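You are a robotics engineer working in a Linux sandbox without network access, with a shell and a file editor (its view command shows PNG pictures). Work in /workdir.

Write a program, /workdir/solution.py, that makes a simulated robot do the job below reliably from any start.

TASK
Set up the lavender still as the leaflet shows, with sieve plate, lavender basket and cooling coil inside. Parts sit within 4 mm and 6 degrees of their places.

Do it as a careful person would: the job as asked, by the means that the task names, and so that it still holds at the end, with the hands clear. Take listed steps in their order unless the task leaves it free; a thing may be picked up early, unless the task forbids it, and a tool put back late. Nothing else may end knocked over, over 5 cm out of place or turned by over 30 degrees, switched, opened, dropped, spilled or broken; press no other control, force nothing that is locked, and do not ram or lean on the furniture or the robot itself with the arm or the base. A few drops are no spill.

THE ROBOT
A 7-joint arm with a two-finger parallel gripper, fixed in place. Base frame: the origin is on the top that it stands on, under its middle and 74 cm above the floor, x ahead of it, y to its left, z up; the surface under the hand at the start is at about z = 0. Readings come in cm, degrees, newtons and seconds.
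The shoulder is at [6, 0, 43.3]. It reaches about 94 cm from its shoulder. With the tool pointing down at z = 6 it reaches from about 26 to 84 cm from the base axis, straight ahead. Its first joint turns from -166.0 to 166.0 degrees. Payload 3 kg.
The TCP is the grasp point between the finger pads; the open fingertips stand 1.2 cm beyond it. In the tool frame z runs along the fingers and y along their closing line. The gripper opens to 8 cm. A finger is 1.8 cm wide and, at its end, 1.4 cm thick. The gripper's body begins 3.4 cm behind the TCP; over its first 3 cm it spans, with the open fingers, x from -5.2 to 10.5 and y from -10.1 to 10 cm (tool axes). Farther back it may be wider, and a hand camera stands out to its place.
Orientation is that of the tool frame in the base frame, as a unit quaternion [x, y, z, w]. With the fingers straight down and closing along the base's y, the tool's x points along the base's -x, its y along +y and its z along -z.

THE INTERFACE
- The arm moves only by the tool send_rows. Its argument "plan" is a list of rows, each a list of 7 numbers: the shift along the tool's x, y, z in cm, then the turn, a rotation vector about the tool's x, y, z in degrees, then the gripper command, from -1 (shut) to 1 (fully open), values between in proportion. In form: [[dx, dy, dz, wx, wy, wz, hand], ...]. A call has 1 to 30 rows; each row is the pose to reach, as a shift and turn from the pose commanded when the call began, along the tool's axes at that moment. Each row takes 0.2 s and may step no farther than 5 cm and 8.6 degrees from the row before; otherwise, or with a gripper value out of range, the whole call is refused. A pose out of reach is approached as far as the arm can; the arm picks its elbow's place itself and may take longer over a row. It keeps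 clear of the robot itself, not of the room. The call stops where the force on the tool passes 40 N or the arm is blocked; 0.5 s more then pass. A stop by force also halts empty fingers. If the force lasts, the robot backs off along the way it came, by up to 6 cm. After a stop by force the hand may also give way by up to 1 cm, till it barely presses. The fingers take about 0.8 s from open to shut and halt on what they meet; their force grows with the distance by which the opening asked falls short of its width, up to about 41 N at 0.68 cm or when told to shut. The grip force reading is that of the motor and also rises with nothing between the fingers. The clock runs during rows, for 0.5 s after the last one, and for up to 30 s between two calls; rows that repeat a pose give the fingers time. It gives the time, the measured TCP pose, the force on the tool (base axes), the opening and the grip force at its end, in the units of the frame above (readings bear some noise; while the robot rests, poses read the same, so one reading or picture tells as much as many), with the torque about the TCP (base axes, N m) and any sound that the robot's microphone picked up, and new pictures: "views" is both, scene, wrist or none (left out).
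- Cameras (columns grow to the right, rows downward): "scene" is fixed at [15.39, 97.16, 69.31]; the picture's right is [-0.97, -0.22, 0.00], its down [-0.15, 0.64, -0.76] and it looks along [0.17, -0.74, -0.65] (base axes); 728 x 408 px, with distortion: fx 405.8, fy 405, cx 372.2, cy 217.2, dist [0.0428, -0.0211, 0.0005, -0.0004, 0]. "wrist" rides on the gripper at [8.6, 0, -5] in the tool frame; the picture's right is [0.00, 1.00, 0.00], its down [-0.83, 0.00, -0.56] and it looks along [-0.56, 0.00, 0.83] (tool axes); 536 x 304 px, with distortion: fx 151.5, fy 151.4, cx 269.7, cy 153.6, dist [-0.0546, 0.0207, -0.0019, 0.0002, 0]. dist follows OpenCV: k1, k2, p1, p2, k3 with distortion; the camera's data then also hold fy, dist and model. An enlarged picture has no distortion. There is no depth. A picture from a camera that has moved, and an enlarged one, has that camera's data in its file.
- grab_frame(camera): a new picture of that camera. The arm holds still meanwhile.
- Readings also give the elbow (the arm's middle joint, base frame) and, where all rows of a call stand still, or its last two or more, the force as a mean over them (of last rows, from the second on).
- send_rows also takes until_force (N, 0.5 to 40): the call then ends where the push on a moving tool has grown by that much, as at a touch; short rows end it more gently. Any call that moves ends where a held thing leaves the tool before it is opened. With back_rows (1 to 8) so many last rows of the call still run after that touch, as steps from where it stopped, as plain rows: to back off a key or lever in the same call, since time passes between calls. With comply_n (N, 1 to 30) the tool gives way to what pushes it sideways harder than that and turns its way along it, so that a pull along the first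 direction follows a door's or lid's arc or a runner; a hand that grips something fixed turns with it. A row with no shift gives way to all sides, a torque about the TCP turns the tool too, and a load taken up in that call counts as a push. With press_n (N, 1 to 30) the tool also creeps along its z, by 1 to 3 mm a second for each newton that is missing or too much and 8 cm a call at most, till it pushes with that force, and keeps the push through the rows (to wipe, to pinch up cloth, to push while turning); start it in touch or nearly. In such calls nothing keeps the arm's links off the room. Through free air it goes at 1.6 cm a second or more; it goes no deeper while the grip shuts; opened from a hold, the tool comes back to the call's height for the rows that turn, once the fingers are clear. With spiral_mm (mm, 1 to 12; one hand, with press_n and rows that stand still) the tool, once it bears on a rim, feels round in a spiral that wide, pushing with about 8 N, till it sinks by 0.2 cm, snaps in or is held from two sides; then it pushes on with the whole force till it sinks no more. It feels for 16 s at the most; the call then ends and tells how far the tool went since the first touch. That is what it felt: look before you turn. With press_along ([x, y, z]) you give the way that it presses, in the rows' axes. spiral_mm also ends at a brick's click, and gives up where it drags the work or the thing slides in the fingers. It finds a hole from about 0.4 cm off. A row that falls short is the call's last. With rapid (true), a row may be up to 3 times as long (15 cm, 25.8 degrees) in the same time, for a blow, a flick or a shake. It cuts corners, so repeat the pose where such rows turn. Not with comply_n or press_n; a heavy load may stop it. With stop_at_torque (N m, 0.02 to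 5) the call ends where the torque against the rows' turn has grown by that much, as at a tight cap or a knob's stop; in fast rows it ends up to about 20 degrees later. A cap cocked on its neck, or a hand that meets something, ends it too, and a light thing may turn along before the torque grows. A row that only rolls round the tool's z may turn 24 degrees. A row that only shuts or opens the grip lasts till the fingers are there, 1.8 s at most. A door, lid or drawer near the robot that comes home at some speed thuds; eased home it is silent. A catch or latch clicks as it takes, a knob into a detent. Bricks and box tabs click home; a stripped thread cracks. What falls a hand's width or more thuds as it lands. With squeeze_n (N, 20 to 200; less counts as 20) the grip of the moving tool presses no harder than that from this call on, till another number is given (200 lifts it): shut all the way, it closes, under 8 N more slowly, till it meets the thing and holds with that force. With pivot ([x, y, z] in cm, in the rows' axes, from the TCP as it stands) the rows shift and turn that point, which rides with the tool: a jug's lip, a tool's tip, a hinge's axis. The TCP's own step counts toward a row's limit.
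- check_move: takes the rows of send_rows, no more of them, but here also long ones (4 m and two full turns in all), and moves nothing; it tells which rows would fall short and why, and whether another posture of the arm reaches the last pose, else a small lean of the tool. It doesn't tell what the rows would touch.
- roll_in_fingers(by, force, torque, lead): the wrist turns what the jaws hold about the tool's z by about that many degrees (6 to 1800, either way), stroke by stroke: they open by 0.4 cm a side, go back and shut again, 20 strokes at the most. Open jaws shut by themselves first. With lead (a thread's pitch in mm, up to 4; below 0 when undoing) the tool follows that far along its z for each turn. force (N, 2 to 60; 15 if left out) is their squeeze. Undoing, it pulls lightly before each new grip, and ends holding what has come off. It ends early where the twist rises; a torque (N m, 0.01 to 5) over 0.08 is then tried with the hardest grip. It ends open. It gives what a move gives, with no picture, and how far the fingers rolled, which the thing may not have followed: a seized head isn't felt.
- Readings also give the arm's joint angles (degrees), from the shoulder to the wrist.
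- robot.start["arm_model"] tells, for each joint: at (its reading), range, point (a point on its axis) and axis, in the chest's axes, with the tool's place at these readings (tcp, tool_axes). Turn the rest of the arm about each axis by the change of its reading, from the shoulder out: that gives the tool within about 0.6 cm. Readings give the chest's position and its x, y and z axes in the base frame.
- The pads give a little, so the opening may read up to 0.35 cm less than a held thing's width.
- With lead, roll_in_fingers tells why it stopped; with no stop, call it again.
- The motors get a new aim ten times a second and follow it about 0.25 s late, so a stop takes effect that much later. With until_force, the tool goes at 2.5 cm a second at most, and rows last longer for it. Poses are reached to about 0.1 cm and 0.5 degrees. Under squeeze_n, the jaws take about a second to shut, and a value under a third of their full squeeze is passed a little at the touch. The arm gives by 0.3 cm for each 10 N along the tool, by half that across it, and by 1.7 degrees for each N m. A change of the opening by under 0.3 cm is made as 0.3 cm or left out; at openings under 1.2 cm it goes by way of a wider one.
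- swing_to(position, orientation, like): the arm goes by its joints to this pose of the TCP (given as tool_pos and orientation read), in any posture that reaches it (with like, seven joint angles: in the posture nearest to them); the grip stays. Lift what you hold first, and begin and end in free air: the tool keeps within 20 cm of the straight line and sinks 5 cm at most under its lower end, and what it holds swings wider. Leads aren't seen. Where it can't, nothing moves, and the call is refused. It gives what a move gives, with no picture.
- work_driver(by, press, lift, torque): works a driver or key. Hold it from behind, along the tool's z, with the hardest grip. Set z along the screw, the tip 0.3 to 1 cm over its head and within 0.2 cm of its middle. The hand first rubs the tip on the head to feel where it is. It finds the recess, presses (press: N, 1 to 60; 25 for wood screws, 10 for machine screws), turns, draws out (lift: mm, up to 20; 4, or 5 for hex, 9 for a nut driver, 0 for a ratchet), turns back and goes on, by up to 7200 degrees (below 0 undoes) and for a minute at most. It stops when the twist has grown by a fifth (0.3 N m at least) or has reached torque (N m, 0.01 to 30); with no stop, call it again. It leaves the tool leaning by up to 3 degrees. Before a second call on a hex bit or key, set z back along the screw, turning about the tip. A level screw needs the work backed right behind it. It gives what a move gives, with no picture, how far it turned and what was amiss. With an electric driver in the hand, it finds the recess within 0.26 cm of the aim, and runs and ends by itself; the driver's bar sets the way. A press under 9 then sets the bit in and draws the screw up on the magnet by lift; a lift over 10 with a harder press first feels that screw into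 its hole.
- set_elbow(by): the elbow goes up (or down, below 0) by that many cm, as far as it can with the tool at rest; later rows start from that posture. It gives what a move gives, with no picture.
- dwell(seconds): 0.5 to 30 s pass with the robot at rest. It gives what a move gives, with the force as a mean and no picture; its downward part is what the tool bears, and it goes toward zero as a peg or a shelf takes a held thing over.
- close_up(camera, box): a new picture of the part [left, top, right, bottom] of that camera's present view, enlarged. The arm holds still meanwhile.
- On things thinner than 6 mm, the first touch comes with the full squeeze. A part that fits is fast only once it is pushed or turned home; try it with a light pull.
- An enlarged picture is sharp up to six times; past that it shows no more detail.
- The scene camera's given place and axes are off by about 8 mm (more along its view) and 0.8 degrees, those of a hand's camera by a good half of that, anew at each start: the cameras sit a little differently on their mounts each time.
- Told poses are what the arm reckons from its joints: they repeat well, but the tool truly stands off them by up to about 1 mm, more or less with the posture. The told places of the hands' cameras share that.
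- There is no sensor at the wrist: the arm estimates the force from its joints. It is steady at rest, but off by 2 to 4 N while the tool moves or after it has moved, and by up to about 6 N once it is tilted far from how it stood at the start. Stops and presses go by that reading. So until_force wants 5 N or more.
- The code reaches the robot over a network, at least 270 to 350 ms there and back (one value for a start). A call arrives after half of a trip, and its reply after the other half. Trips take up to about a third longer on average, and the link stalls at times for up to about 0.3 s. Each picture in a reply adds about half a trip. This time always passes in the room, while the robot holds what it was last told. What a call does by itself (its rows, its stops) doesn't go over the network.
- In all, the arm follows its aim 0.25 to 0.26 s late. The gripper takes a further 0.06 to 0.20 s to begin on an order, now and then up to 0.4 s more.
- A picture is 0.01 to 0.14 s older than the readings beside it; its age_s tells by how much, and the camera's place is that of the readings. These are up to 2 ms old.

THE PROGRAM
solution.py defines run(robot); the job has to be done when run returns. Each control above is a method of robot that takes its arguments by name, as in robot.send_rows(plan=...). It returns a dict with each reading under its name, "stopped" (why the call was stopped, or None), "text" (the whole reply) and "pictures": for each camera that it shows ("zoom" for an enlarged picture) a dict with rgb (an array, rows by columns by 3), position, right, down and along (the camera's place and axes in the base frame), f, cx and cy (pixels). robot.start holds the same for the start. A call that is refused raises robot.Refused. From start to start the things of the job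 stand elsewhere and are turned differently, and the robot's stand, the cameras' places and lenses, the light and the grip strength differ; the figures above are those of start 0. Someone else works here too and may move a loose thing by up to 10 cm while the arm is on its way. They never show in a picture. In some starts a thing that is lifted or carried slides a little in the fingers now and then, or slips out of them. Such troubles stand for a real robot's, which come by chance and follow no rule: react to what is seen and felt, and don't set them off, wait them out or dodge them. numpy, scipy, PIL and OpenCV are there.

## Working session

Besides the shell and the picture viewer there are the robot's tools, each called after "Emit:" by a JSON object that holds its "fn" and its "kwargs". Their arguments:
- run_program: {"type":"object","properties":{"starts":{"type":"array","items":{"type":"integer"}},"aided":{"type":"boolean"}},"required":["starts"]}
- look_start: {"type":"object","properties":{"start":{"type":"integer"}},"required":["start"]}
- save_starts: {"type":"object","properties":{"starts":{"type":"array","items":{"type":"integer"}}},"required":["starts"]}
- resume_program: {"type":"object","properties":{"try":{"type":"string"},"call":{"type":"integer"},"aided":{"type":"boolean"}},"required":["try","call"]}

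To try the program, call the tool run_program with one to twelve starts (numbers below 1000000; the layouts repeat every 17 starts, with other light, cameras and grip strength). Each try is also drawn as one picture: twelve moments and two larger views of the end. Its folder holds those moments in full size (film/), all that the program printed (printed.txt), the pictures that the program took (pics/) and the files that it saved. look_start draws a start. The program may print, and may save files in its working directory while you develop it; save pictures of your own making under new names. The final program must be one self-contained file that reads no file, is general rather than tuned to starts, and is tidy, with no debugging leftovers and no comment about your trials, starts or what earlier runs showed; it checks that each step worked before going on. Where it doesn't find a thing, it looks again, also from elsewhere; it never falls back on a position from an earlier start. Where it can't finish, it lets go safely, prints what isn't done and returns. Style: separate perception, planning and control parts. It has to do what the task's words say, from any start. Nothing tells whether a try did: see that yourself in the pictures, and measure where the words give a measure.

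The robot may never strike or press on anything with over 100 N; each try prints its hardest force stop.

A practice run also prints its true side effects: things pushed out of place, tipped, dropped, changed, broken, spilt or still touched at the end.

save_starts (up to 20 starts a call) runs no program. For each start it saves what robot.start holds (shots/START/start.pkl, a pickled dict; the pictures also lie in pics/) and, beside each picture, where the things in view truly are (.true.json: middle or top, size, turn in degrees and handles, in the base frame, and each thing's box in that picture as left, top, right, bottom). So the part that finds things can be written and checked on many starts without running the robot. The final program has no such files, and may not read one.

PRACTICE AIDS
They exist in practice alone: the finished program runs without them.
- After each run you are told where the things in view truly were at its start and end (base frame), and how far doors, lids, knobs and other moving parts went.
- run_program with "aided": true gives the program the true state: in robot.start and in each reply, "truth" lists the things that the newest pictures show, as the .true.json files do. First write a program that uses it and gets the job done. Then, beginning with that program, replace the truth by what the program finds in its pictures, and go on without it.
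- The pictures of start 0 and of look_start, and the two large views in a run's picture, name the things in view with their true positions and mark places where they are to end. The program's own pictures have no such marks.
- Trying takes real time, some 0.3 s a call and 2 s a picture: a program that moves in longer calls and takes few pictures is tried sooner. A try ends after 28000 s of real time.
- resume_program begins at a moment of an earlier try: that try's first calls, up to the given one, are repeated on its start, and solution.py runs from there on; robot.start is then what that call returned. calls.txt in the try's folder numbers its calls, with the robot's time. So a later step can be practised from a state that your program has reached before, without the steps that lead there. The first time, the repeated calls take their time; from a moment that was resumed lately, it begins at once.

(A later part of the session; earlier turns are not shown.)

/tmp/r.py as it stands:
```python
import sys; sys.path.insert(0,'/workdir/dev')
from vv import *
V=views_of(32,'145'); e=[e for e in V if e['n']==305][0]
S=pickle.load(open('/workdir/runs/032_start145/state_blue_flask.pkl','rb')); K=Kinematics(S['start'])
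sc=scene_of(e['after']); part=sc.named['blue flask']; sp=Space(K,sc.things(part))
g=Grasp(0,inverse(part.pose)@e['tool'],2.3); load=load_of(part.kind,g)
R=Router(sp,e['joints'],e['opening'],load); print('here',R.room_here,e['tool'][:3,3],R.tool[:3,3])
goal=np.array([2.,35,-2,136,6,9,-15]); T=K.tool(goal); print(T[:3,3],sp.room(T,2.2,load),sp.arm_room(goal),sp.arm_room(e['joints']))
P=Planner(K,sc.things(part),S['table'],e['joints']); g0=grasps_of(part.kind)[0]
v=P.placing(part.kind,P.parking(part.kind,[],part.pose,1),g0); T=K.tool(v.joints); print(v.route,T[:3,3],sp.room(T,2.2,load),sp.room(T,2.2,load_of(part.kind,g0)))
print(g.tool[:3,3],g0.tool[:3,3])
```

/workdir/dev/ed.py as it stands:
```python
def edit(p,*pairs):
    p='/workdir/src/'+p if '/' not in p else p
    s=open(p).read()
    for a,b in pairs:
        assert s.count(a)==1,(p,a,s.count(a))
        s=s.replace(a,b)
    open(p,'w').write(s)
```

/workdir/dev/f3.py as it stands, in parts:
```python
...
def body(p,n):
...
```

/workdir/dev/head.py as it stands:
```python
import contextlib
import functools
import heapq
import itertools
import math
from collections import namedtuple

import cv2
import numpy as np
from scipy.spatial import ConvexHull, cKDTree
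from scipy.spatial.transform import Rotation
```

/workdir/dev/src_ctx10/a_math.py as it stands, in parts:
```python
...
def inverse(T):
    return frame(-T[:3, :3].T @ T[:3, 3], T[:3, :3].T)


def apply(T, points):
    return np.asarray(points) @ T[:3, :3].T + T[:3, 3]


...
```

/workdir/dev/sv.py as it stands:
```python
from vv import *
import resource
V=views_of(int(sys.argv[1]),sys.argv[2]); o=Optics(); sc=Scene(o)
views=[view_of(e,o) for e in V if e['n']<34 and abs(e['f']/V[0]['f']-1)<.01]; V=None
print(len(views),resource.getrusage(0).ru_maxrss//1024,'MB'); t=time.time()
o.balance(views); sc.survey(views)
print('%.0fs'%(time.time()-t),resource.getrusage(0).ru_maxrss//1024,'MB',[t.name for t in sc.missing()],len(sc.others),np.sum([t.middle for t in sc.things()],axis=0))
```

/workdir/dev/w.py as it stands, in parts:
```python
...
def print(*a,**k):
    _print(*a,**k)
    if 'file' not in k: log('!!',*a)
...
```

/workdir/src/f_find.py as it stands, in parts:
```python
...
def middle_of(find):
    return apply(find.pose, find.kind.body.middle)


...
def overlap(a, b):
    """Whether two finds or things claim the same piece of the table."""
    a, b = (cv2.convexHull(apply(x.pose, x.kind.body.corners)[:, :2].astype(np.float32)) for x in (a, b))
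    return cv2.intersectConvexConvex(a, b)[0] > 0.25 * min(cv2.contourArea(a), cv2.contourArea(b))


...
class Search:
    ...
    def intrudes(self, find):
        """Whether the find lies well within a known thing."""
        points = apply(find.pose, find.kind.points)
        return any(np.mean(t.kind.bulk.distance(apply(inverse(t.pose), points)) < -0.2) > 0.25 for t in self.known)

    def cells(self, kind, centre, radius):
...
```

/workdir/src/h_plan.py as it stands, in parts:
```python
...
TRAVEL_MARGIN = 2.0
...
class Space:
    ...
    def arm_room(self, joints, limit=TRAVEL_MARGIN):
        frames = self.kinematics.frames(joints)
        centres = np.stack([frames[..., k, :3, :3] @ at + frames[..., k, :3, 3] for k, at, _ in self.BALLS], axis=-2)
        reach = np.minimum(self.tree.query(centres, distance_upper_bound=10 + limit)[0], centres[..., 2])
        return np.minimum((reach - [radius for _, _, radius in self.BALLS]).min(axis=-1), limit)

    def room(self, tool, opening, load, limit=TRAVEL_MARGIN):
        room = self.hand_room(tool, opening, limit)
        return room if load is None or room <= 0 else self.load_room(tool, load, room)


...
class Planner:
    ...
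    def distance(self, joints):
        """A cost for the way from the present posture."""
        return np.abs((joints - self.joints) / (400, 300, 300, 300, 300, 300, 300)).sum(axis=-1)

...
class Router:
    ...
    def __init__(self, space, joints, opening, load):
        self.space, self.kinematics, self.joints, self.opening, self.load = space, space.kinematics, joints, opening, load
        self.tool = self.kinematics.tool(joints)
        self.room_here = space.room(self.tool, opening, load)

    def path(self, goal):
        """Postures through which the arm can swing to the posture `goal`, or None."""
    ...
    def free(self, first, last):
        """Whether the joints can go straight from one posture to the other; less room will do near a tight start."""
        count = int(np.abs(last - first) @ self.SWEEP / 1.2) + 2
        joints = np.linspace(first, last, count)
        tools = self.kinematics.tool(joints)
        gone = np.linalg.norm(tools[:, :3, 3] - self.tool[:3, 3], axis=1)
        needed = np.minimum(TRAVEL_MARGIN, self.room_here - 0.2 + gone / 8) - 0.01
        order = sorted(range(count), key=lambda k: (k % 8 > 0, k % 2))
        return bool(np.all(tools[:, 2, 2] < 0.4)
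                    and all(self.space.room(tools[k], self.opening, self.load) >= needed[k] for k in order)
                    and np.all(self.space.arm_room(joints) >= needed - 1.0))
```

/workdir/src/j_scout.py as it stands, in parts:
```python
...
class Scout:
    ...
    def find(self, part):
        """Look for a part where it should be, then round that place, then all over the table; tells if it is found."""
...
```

```bash
cd /workdir/dev && export OMP_NUM_THREADS=1 && python3 - <<'E'
from ed import edit
edit('f_find.py',
('''    a, b = (cv2.convexHull(apply(x.pose, x.kind.body.corners)[:, :2].astype(np.float32)) for x in (a, b))
    return cv2.intersectConvexConvex(a, b)[0] > 0.25 * min(cv2.contourArea(a), cv2.contourArea(b))
''','''    small, large = sorted((ConvexHull(apply(x.pose, x.kind.body.corners)[:, :2]) for x in (a, b)), key=lambda h: h.volume)
    grid = np.stack(np.meshgrid(*np.linspace(small.min_bound, small.max_bound, 25).T, [1.0]), axis=-1).reshape(-1, 3)
    own, other = (np.all(grid @ hull.equations.T < 0, axis=1) for hull in (small, large))
    return np.sum(own & other) > 0.25 * np.sum(own)
'''),
('''        """Whether the find lies well within a known thing."""
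        points = apply(find.pose, find.kind.points)
        return any(np.mean(t.kind.bulk.distance(apply(inverse(t.pose), points)) < -0.2) > 0.25 for t in self.known)
''','''        """Whether the find lies well within a known thing, or is just where another loose part is."""
        points = apply(find.pose, find.kind.points)
        return any(np.mean(thing.kind.bulk.distance(apply(inverse(thing.pose), points)) < -0.2) > 0.25
                   or thing.kind.on and not thing.seated and math.dist(thing.middle, middle_of(find)) < 2
                   for thing in self.known)
'''))
edit('h_plan.py',
("        self.room_here = space.room(self.tool, opening, load)\n","        self.room_here, self.arm_room_here = space.room(self.tool, opening, load), space.arm_room(joints)\n"),
('''        needed = np.minimum(TRAVEL_MARGIN, self.room_here - 0.2 + gone / 8) - 0.01
''','''        needed = np.minimum(TRAVEL_MARGIN, self.room_here - 0.2 + gone / 8) - 0.01
        arm_needs = np.minimum(needed - 1.0, self.arm_room_here - 0.2 + gone / 16)
'''),
("np.all(self.space.arm_room(joints) >= needed - 1.0))","np.all(self.space.arm_room(joints) >= arm_needs))"))
E
cat >> /tmp/r.py <<'E'
t=time.time(); print(R.path(goal),time.time()-t)
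E
python3 /tmp/r.py | tail -1
sed -i "s/^print('%.0fs'.*/print('%.0fs'%(time.time()-t),[t.name for t in sc.missing()],len(sc.others))\nT={}\nfor e in views_of(int(sys.argv[1]),sys.argv[2])[:18]:\n    for u in e['truth']: T[u['name']]=u['centre']\nprint([(p.name,p.middle.round()) for p in sc.parts if p.pose is not None and np.linalg.norm(p.middle-T.get(p.name,0))>1.5])/" sv.py; python3 sv.py 32 150 & python3 sv.py 32 145; wait; grep -E "stop|!!|FEEL" ../runs/032_start143/log.txt | grep -v "touch; " | cut -c1-200;  grep -E "stop|!!|FEEL" ../runs/032_start136/log.txt | grep -v "touch; " | cut -c1-200; grep -E "stop" ../runs/032_start150/log.txt | grep -v "touch; " | cut -c1-200
```

```text
[array([  2.,  35.,  -2., 136.,   6.,   9., -15.])] 0.009750127792358398
17 139 MB
27s [] 8
[]
17 135 MB
36s [] 8
[]
 308  779s   stop send_rows stopped in row 12: the force on the tool passed its limit at [1.3, -1.2, -0.9] [22.79, -21.27, 6.95]
 347  846s !! funnel: it is not clearly seen in its seat
 389  924s   stop send_rows stopped in row 5: the held thing left the tool; the commande [0.1, -0.5, 4.6] [34.43, 15.86, 2.27]
 390  926s !! funnel: it has slid in the fingers
 405  944s !! funnel: it had to be put down tilted, and may have settled otherwise
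 536 1212s !! cooling coil: it is not clearly seen in its seat
 612 1319s !! The still is set up.
  60  231s   stop swing_to the held thing left the tool; the commanded pose is now the  [-0.2, 0.0, 0.6] [22.99, 35.59, 9.92]
  61  233s !! spirit burner: it has left the fingers
 101  313s !! spirit burner: it had to be put down tilted, and may have settled otherwise
 139  393s !! spirit burner: it had to be put down tilted, and may have settled otherwise
 174  450s   stop send_rows stopped in row 10: the force on the tool passed its limit at [1.3, 1.4, 0.2] [27.88, 15.02, 4.27]
 425  899s   stop swing_to the held thing left the tool; the commanded pose is now the  [1.1, 0.3, 2.0] [47.6, 3.42, 24.09]
 426  901s !! funnel: it has left the fingers
 522 1099s   stop send_rows stopped in row 6: the held thing left the tool; the commande [1.4, 1.3, 0.7] [22.71, -16.09, 3.8]
 523 1100s !! small ring: it has left the fingers
 636 1262s !! cooling coil: it had to be put down tilted, and may have settled otherwise
 682 1352s !! cooling coil: it is not clearly seen in its seat
 753 1472s !! thermometer: it is not clearly seen in its seat
 770 1491s !! The still is set up.
  58  236s   stop swing_to the held thing left the tool; the commanded pose is now the  [1.5, -1.7, -0.6] [30.01, 41.73, 9.4]
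 293  609s   stop send_rows stopped in row 3: the force on the tool passed its limit at  [1.6, -2.3, -2.2] [27.46, 26.48, 23.39]
 334  659s   stop send_rows stopped in row 3: the force on the tool passed its limit at  [-0.9, -1.7, -2.1] [27.17, 26.34, 23.39]
 342  671s   stop send_rows stopped in row 3: the force on the tool passed its limit at  [0.3, -3.9, -4.0] [27.8, 25.95, 23.36]
```

```bash
cd /workdir && awk '$1>=300 && $1<=410' runs/032_start143/log.txt | cut -c1-210; awk '$1>=165 && $1<=180' runs/032_start136/log.txt | cut -c1-210;  awk '$1>=412 && $1<=440' runs/032_start136/log.txt | cut -c1-210; awk '$1>=745' runs/032_start136/log.txt | cut -c1-210
```

```text
 305  773s     support stand 29 err[ 0.07 -0.09  0.  ] tilt 0.1/0 yaw-0.3
 305  773s   held [10, 13, 13, 15, 29] shift [ 0.12  0.05 -0.21] [-0.5 -1.8  0.1] err[ 0.08  0.01 -0.08] tilt 1.7/0 toseat [0.02 0.03 1.34] 1.7 w2.22 F [1.6 0.9 0.6]
 307  775s     support stand 39 err[ 0.08 -0.11  0.  ] tilt 0.1/0 yaw-0.3
 307  775s   held [14, 15, 15, 13, 39] shift [ 0.12  0.05 -0.21] [-0.5 -1.8  0.1] err[ 0.05 -0.05 -0.12] tilt 0.1/2 toseat [0.06 0.   1.39] 0.1 w2.22 F [0.4 0.6 0.8]
 308  779s   stop send_rows stopped in row 12: the force on the tool passed its limit at [1.3, -1.2, -0.9] [22.79, -21.27, 6.95]
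 309  780s   held [9, 9, 7, 8] shift [ 0.12  0.05 -0.21] [-0.5 -1.8  0.1] err[ 0.03 -0.03 -0.06] tilt 0.3/1 toseat [ 0.05  0.03 -0.05] 0.3 w2.22 F [ 1.3 -1.2 -0.9]
 313  787s   left stayed/came [11, 1] open 3.50
 314  788s   sits [33, 32, 30] err[ 0.08 -0.13 -0.01] tilt 0.0/0 rel [ 0.08 -0.08  0.  ]
 314  788s ===== funnel
 314  791s  plan funnel c2.8(0.6 1.3) grasp [0.   0.   3.04] w 4.0 tilts 15 15 open 6.0 5.2 depth 0.0 1.4 3s
 318  796s     refit funnel s0.67 err[ 0.09 -0.1   0.  ] tilt 0.0/0
 321  799s     refit funnel s0.40 err[ 0.03 -0.05  0.  ] tilt 0.0/0
 328  808s   held [17, 21, 21, 23, 19] shift [-1.85  0.09 -1.98] [  5.6 -24.   -2.4] err[ 2.12 -1.63 -1.47] tilt 24.7/1 toseat [ 13.59 -20.43  -2.9 ] 24.7 w3.96 F [ 0.7 -0.7 -0.8]
 328  808s  insert funnel c4.8 [ 22.78 -21.23   5.99] tilt 39 [ -65.    9.   16.  153.  -15.   58. -193.]
 332  815s     support blue flask 27 err[ 0.01 -0.11 -0.01] tilt 0.0/0
 332  815s   held [22, 22, 20, 23, 17] shift [-1.85  0.09 -1.98] [  5.6 -24.   -2.4] err[ 1.64 -0.83 -2.51] tilt 0.1/25 toseat [ 0.33 -1.32  6.6 ] 0.1 w3.96 F [ 0.4  0.  -0.3]
 337  822s     support blue flask 22 err[ 0.01 -0.1  -0.01] tilt 0.0/0
 337  822s   held [9, 10, 12, 12, 22] shift [-1.93  0.1  -2.1 ] [  5.5 -29.2  -2.6] err[ 1.8  -0.92 -2.37] tilt 5.2/25 toseat [ 0.44 -0.24  2.18] 5.2 w3.96 F [0.1 1.8 0.1]
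 340  825s     support blue flask 25 err[-0.03 -0.08 -0.01] tilt 0.0/0
 340  825s   held [10, 11, 11, 11, 25] shift [-1.93  0.1  -2.1 ] [  5.5 -29.2  -2.6] err[ 1.75 -0.95 -2.66] tilt 0.0/30 toseat [ 0.08 -0.06  2.05] 0.0 w3.96 F [-2.   0.5 -3. ]
 341  834s   stop send_rows stopped in row 21: touch;  [-2.1, -0.2, -0.2] [21.42, -20.62, 10.54]
 342  835s   held [1, 0, 1, 0] shift [-1.93  0.1  -2.1 ] [  5.5 -29.2  -2.6] err[ 1.76 -0.88 -2.62] tilt 0.2/30 toseat [-0.    0.09 -1.02] 0.2 w3.96 F [-2.1 -0.2 -0.2]
 346  845s   left stayed/came [8, 11] open 4.70
 347  846s   NOT SITS [15, 18, 18] err[ 4.56 -2.18  3.18] tilt 0.2/62 rel [-0.    0.09 -1.02]
 347  846s !! funnel: it is not clearly seen in its seat
 347  846s  FIND funnel
 357  856s   NOT SITS [1, 2, 4] err[ 4.56 -2.18  3.18] tilt 0.2/62 rel [-0.    0.09 -1.02]
 357  858s   EXAMINE funnel True 3 views best 58 [ 18.19 -18.98   3.62] err[ 0.09 -0.08  0.02] tilt 61.8/62 2s
 357  867s  plan funnel c19.3(7.4 9.9) grasp [0.   0.   3.01] w 4.0 tilts 15 12 open 5.0 5.2 depth 0.0 0.0 9s
 364  878s     refit funnel s0.64 err[ 0.09 -0.1   0.06] tilt 62.4/62
 367  881s     refit funnel s0.56 err[ 0.11 -0.1   0.05] tilt 62.5/62
 373  900s   held [39, 60, 60, 61] shift [0.1  0.03 0.01] [ 0. -0. -0.] err[ 0.16 -0.07  0.07] tilt 62.6/63 toseat [-3.02  1.63  9.25] 62.6 w3.87 F [ 2.  -1.5  1.8]
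 373  900s  PARK funnel c10.0 [33.46 18.09  0.61] tilt 12 [  0.  38.  17. 158.  -8. -12.  86.]
 375  903s REFUSED swing_to it found no way there; nothing [ -91.   11.   14.  146. -149.  -25.  -78.] [-60.  14.  17. 143. -96.  -7. -25.]
 378  907s REFUSED swing_to it found no way there; nothing [-63.  14.  21. 143. -94.  -7. -28.] [-29.  16.  20. 139. -43.  10.  27.]
 383  917s   held [28, 61, 60, 60] shift [ 0.22 -0.14  0.06] [ 0. -0. -0.] err[0.23 0.02 0.07] tilt 61.9/62  w3.87 F [0.3 0.7 2.4]
 388  922s   held [59, 61, 60, 61] shift [ 0.22 -0.14  0.06] [ 0. -0. -0.] err[ 0.23  0.05 -0.02] tilt 62.0/62  w3.87 F [-0.8  1.   1.8]
 389  924s   stop send_rows stopped in row 5: the held thing left the tool; the commande [0.1, -0.5, 4.6] [34.43, 15.86, 2.27]
 390  926s !! funnel: it has slid in the fingers
 392  929s   held [13, 19, 16, 16, 49] shift [ 2.76 -0.12  0.36] [ 0.  -1.3 -0. ] err[ 0.12  0.07 -0.01] tilt 63.2/63 toseat [11.84 36.99 -3.12] 63.2 w1.32 F [ 0.  -1.4  0.4]
 392  929s  PARK funnel c8.6 [37.71 22.72  0.61] tilt 11 [  7.  32.  20. 152.  -7.  -1.  92.]
 394  932s   held [52, 53, 52, 51] shift [ 2.76 -0.12  0.36] [ 0.  -1.3 -0. ] err[0.12 0.04 0.09] tilt 61.9/62  w1.32 F [2.7 0.1 1.2]
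 399  937s   held [44, 45, 48, 48] shift [ 2.76 -0.12  0.36] [ 0.  -1.3 -0. ] err[0.19 0.09 0.06] tilt 61.6/62  w1.30 F [0.7 0.6 0.9]
 400  939s   stop send_rows stopped in row 7: touch; t [1.6, -0.1, 2.0] [37.57, 22.79, 2.23]
 401  940s   held [48, 48, 48, 46] shift [ 2.76 -0.12  0.36] [ 0.  -1.3 -0. ] err[0.2  0.05 0.06] tilt 61.6/62 toseat [15.07 43.92 -5.39] 61.6 w1.30 F [ 1.6 -0.1  2. ]
 405  944s   left stayed/came [54, 20] open 2.62
 405  944s !! funnel: it had to be put down tilted, and may have settled otherwise
 405  944s  FIND funnel
 165  437s     support stand 55 err[0.08 0.13 0.  ] tilt 0.0/0 yaw0.1
 165  437s   held [57, 57, 56, 59, 55] shift [-0.01  0.14 -0.01] [ 0.  0. -0.] err[ 0.03  0.09 -0.04] tilt 0.2/0 toseat [2.56 1.85 9.41] 0.1 w4.90 F [1.  1.7 0.3]
 171  445s     support stand 48 err[0.11 0.11 0.  ] tilt 0.1/0 yaw0.0
 171  445s   held [35, 49, 49, 50, 48] shift [-0.14  0.12  0.03] [ 0.  0. -0.] err[ 0.11  0.16 -0.  ] tilt 0.1/0 toseat [ 0.1  -0.06  1.34] 0.1 w4.90 F [0.2 0.8 0.9]
 173  448s     support stand 49 err[0.08 0.09 0.  ] tilt 0.1/0 yaw0.0
 173  448s   held [43, 48, 50, 50, 49] shift [-0.09  0.09  0.01] [ 0.  0. -0.] err[ 0.11  0.12 -0.03] tilt 0.2/0 toseat [0.03 0.03 1.41] 0.1 w4.90 F [0.6 0.6 1. ]
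 174  450s   stop send_rows stopped in row 10: the force on the tool passed its limit at [1.3, 1.4, 0.2] [27.88, 15.02, 4.27]
 175  451s   held [43, 45, 44, 45] shift [-0.09  0.09  0.01] [ 0.  0. -0.] err[0.07 0.11 0.02] tilt 0.2/0 toseat [-0.01  0.02  0.16] 0.1 w4.90 F [1.3 1.4 0.2]
 179  456s   left stayed/came [59, 8] open 6.20
 180  457s   sits [8, 67, 66] err[ 0.03  0.06 -0.04] tilt 0.0/0 rel [ 0.06 -0.03  0.  ]
 180  457s ===== large ring
 180  460s  plan large ring c9.5(0.6 1.1) grasp [ 0.   -4.6   1.38] w 1.2000000000000002 tilts 0 0 open 3.2 2.4000000000000004 depth 0.0 1.4 3s
 414  884s     refit funnel s0.67 err[ 0.06  0.12 -0.  ] tilt 0.0/0
 420  890s   held [57, 67, 67, 67] shift [ 0.06  0.05 -0.02] [ 0.  0. -0.] err[ 0.15  0.08 -0.01] tilt 0.0/0 toseat [14.7   3.4  -3.49] 0.0 w3.95 F [1.8 0.  0.2]
 420  891s  insert funnel c4.3 [28.05 -0.82  5.98] tilt 8 [ -28.    8.    2.  164. -134.  -11.   48.]
 423  897s REFUSED swing_to it found no way there; nothing [-17.   5.  13. 152. -42.   7. -27.] [ -26.    2.   15.  156. -100.   -7.   27.]
 425  899s   stop swing_to the held thing left the tool; the commanded pose is now the  [1.1, 0.3, 2.0] [47.6, 3.42, 24.09]
 425  899s    heard: thud
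 426  901s !! funnel: it has left the fingers
 426  901s  FIND funnel
 435  912s   EXAMINE funnel True 3 views best 64 [49.95  2.12  1.42] err[0.15 0.12 0.02] tilt 62.3/62 3s
 746 1448s     support swan neck 56 err[-0.01  0.11 -0.02] tilt 0.0/0 yaw-0.1
 746 1448s   held [54, 62, 56, 58, 56] shift [ 0.06 -0.07 -0.3 ] [-0.  0. -0.] err[ 0.14  0.14 -0.03] tilt 0.1/0 yaw3.3 toseat [0.03 0.03 2.24] 0.4 w3.27 F [0.9 0.2 0.4]
 747 1460s   stop send_rows stopped in row 15: touch;  [0.0, 0.0, 2.0] [27.91, 15.06, 34.56]
 748 1462s   held [31, 64, 59, 58] shift [-0.02 -0.07 -0.61] [-0.  0. -0.] err[-0.04  0.11  0.05] tilt 0.1/1 yaw3.9 toseat [-0.05 -0.01  0.02] 0.1 w3.25 F [0. 0. 2.]
 752 1472s   left stayed/came [59, 33] open 4.53
 753 1472s   NOT SITS [33, 55, 61] err[-0.04  0.11  0.05] tilt 0.1/0 yaw3.9 rel [-0.05 -0.01  0.02]
 753 1472s !! thermometer: it is not clearly seen in its seat
 753 1472s  FIND thermometer
 761 1480s   sits [75, 76] err[0.03 0.17 0.03] tilt 0.0/0 yaw0.1 rel [0.02 0.06 0.  ]
 761 1480s   EXAMINE thermometer True 3 views best 76 [27.93 15.17 33.13] err[0.03 0.17 0.03] tilt 0.0/0 yaw0.1 0s
 770 1491s   sits [76, 81, 82] err[0.07 0.14 0.03] tilt 0.0/0 yaw-0.0 rel [0.06 0.02 0.  ]
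 770 1491s !! The still is set up.
```

```bash
cd /workdir && wc -l src/*.py dev/head.py && cat build.sh && cat dev/cfg.py && cat dev/w.py
```

```text
   101 src/a_math.py
   108 src/b_kin.py
   207 src/c_shapes.py
   233 src/d_things.py
   225 src/e_fit.py
   358 src/f_find.py
   236 src/g_scene.py
   435 src/h_plan.py
   152 src/i_arm.py
   114 src/j_scout.py
   329 src/k_job.py
    12 dev/head.py
  2510 total
#!/bin/bash
# build.sh [extra dev file]  -> solution.py
cd /workdir; { cat dev/head.py; for f in src/*.py $1; do cat $f; echo; echo; done; } | python3 -c "
import sys,re; s=sys.stdin.read(); s=re.sub(r'\n{4,}','\n\n\n',s).rstrip('\n')+'\n'; open('solution.py','w').write(s)"
python3 -m py_compile solution.py && wc -l solution.py
# ---------------- development wrapper: logs only ----------------
import pickle, time, traceback, os
np.set_printoptions(precision=2,suppress=True,linewidth=200)
LOGF=open('log.txt','w'); VIEWS=[]; T0=time.time()
def log(*a): print('%4d %4.0fs'%(PX.n,time.time()-T0),*a,file=LOGF,flush=True)
class Proxy:
    def __init__(s,r,start): s.r=r; s.start=start; s.Refused=r.Refused; s.n=0; s.truth={}; s.last=[]
    def __getattr__(s,name):
        f=getattr(s.r,name)
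        def call(**k):
            s.n+=1
            try: rep=f(**k)
            except s.r.Refused as e: log('REFUSED',name,str(e)[:30],A.arm.joints.round(),np.round(k.get('like',0))); raise
            if rep.get('truth'):
                s.last=rep['truth']
                for t in rep['truth']: s.truth[t['name']]=t
            if rep.get('stopped'): log('  stop',name,str(rep['stopped']).replace('the force on the tool changed by as much as was asked','touch')[:60 if 'as was asked' not in str(rep['stopped']) else 26],rep.get('force'),rep.get('tool_pos'))
            for line in rep['text'].split('\n'):
                if line.startswith(('sound','heard')) : log('  ',line[:100])
            if name=='check_move' and 'every row' not in rep['text']: log('  check',rep['text'][:200])
            return rep
        return call
def err(t):
    c=[u for u in PX.last if u['name'].endswith(t.name)]
    if not c or t.pose is None: return '-'
    P=apply(t.pose,t.kind.body.corners); m=t.middle if abs(t.pose[2,2])<.99 or t.kind.period else (P.min(0)+P.max(0))/2
    u=min(c,key=lambda u:np.linalg.norm(m-u['centre']))
    return 'err%s tilt %.1f/%s'%((m-u['centre']).round(2),angle_between(t.pose[:3,2],UP),u['tilt'])+(' yaw%.1f'%wrap(heading(t.pose[:3,0])-u['yaw'],t.kind.period) if t.kind.period else '')
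def hook(cls,name,after=None,before=None):
    f=getattr(cls,name)
    def g(self,*a,**k):
        if before: before(self,*a,**k)
        t=time.time(); r=f(self,*a,**k)
        if after: after(self,r,time.time()-t,*a,**k)
        return r
    setattr(cls,name,g)
def snap(sc): return [(t.name,None if t.pose is None else t.pose.copy(),t.seated) for t in [sc.stand,*sc.parts,*sc.others]]
def on_tile(e,v,dt,*a,**k):
    if VIEWS: VIEWS[-1].setdefault('after',snap(A.scene))
    VIEWS.append(dict(n=PX.n,png=cv2.imencode('.png',v.rgb)[1],told=v.told,f=v.f,centre=v.centre,tool=v.tool,opening=e.arm.opening,mount=e.optics.mount,gain=e.optics.gain,before=snap(A.scene),truth=PX.last,joints=e.arm.joints))
hook(Eyes,'tile',on_tile)
FITS=[]
hook(Search,'fitted',lambda s,r,dt,*a,**k: FITS.append(int(100*r.score)))
def on_refit(sc,r,dt,views,t,*a):
    VIEWS[-1].setdefault('refit',[]).append((t.name,t.pose.copy(),r))
    if len(views)<4: log('    refit',t.name,'s%.2f'%r,err(t))
hook(Scene,'refit',on_refit)
hook(Scene,'touch_up',lambda sc,r,dt,v,t: log('    support',t.name,FITS[-1],err(t)))
hook(Scene,'move',None,lambda sc,t,p: log('  MOVED',t.name,'from',t.middle,'to',apply(p,t.kind.body.middle)))
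hook(Scene,'examine',lambda sc,r,dt,v,t: (VIEWS[-1].update(after=snap(sc)),log('  EXAMINE',t.name,r,len(v),'views best',max(FITS[-30:],default=0),t.middle,err(t),'%.0fs'%dt)),lambda *a: FITS.clear())
hook(Scene,'guesses',lambda sc,r,dt,v,t,c,rad: rad>10 and log('  GUESSES',t.name,rad,[('%.2f'%f.score,apply(f.pose,t.kind.body.middle).round().tolist()) for f in r[:3]],'%.0fs'%dt))
hook(Arm,'feel_in',lambda a,r,dt,f: log('  FEEL',a.tool[:3,3]),lambda a,f: log('  feel from',a.tool[:3,3]))
hook(Scene,'sits',lambda sc,r,dt,v,t: (VIEWS[-1].update(after=snap(sc)),log('  sits' if r else '  NOT SITS',FITS[-3:],err(t),'rel',t.pose[:3,3]-sc.seat_of(t)[:3,3])))
hook(Scene,'follow',lambda sc,r,dt,v,t,*a: log('  FOLLOW',t.name,r,t.middle,err(t),'%.0fs'%dt))
def on_obs(a,r,dt,part,sup=(),*x,**k):
    VIEWS[-1].update(after=snap(a.scene),held=part.name)
    d=inverse(a.intended.tool)@a.grasp.tool; e=''
    if sup or k:
        s=part.kind.spun(a.scene.seat_of(part),part.pose); e='toseat %s %.1f'%(part.pose[:3,3]-s[:3,3],gap(s,part.pose)[1])
    log('  held',FITS[:5],'shift',d[:3,3],vector_of(d[:3,:3]).round(1),err(part),e,'w%.2f'%a.arm.opening,'F',a.arm.force)
hook(Assembler,'observe',on_obs,lambda *a,**k: FITS.clear())
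def tilt_of(T): return angle_between(T[:3,2],-UP)
def on_plan(a,p,dt,part): log(' NOPLAN','%.0fs'%dt) if p is None else log(' plan',part.name,'c%.1f(%.1f %.1f)'%(p.cost,p.pick.cost,p.place.cost),'grasp',p.grasp.tool[:3,3],'w',p.grasp.width,'tilts %.0f %.0f'%(tilt_of(p.pick.pose@p.grasp.tool),tilt_of(p.place.pose@p.grasp.tool)),'open',p.pick.opening,p.place.opening,'depth',p.pick.depth,p.place.depth,'%.0fs'%dt)
hook(Assembler,'plan',on_plan)
hook(Planner,'nudge',lambda p,r,dt,*a: log(' NUDGE',r and (r.tool[:3,3],r.way,tilt_of(r.tool)),'%.0fs'%dt))
hook(Assembler,'insert',None,lambda a,part,v,s: log(' insert' if s else ' PARK',part.name,'c%.1f'%v.cost,v.pose[:3,3],'tilt %.0f'%tilt_of(v.pose@a.grasp.tool),v.joints.round()))
hook(Scout,'travel',lambda s,r,dt,j,*a: np.abs(s.arm.joints-j).max()>6 and log('  posture off',s.arm.joints-j))
hook(Arm,'fingers',lambda a,r,dt,o,**k: not k and abs(a.opening-o)>0.1 and log('  OPENING asked %.2f got %.2f'%(o,a.opening)))
hook(Assembler,'leave',lambda a,r,dt,p,v: log('  left stayed/came',FITS[:2],'open %.2f'%v.opening),lambda *a: FITS.clear())
hook(Scout,'find',None,lambda s,p: log(' FIND',p.name))
def on_survey(s,r,dt):
    sc=s.scene; m=sc.optics.mount; PX.last=list(PX.truth.values())
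    log('survey mount',m[:3,3],vector_of(m[:3,:3]),'missing',[t.name for t in sc.missing()])
    for t in sc.things(): log('    ',t.name,t.middle,err(t))
hook(Scout,'survey',on_survey)
def before_install(a,part):
    pickle.dump(dict(start=PX.start,table=a.scene.table,things=snap(a.scene),gain=a.scene.optics.gain,mount=a.scene.optics.mount,asked=a.arm.asked),open('state_%s.pkl'%part.name.replace(' ','_'),'wb'))
    log('=====',part.name)
hook(Assembler,'install',None,before_install)
_print=print
def print(*a,**k):
    _print(*a,**k)
    if 'file' not in k: log('!!',*a)
KINDS={k.name:k for k in (PARTS_BOARD,LEAFLET,PLANT,PHIAL,WALL)}
RESUME=None; UNTIL=None
try: exec(open('/workdir/dev/cfg.py').read())
except OSError: pass
_run=run; _init=Assembler.__init__
def init(self,robot):
    global A
    A=self; _init(self,robot)
    if RESUME:
        sc=self.scene; sc.optics.gain,sc.optics.mount=S['gain'],S['mount']
        for n,p,seated in S['things']:
            if n in sc.named: sc.named[n].pose,sc.named[n].seated=p,seated
            else: sc.others.append(Thing(KINDS[n],p))
        sc.table=S['table']
        self.arm.read(robot.dwell(seconds=0.5)); self.arm.asked=S['asked']; self.scout.survey=lambda: None
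    f=self.install
    def inst(part):
        if part.name==UNTIL: raise KeyboardInterrupt
        if not part.seated: f(part)
    self.install=inst
Assembler.__init__=init
def run(robot):
    global PX,S
    if RESUME: S=pickle.load(open(RESUME,'rb'))
    PX=Proxy(robot,S['start'] if RESUME else {k:v for k,v in robot.start.items()})
    try: _run(PX)
    except KeyboardInterrupt: pass
    except Exception: print(traceback.format_exc()[-900:])
    finally:
        if VIEWS: VIEWS[-1].setdefault('after',snap(A.scene))
        pickle.dump(VIEWS,open('views.pkl','wb'))
# practice only: let parts topple, to exercise the recovery
TOPPLE=globals().get('TOPPLE',{}); _place=Assembler.place; _done=set()
def place(self,part):
    import zlib
    rng=np.random.default_rng(zlib.crc32((os.path.basename(os.getcwd())+part.name).encode()))
    if part.name not in _done and rng.uniform()<next((p for n,p in TOPPLE.items() if n in part.name),0):
        _done.add(part.name); P=self.scout.planner(part); k=part.kind; part.pose=self.arm.tool@inverse(self.grasp.tool)
        spots=[apply(g.pose,k.body.middle)*(1,1,0) for g in P.parking(k,[],part.pose,0)][::6][:2]
        for tilt in (rng.choice([60,80,100]),60,40,20):
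            goals=[Goal(moved(p,s+UP*h),0.0) for h in (1,4,8) for s in spots for p in rng.permutation(k.attitudes(tilt*rng.choice([-1,1]),60))]
            v=P.placing(k,goals,self.grasp,12)
            if v:
                self.scout.travel(v.joints,part,load_of(k,self.grasp)); self.arm.slide(v.pose@self.grasp.tool,5,10.0)
                log('!! TOPPLE',part.name,tilt,v.pose[:3,3]); self.arm.open(min(self.grasp.width+3,8)); self.way_out=[moved(self.arm.tool,v.route.empty)]
                raise Slipped('toppled')
    return _place(self,part)
Assembler.place=place
```

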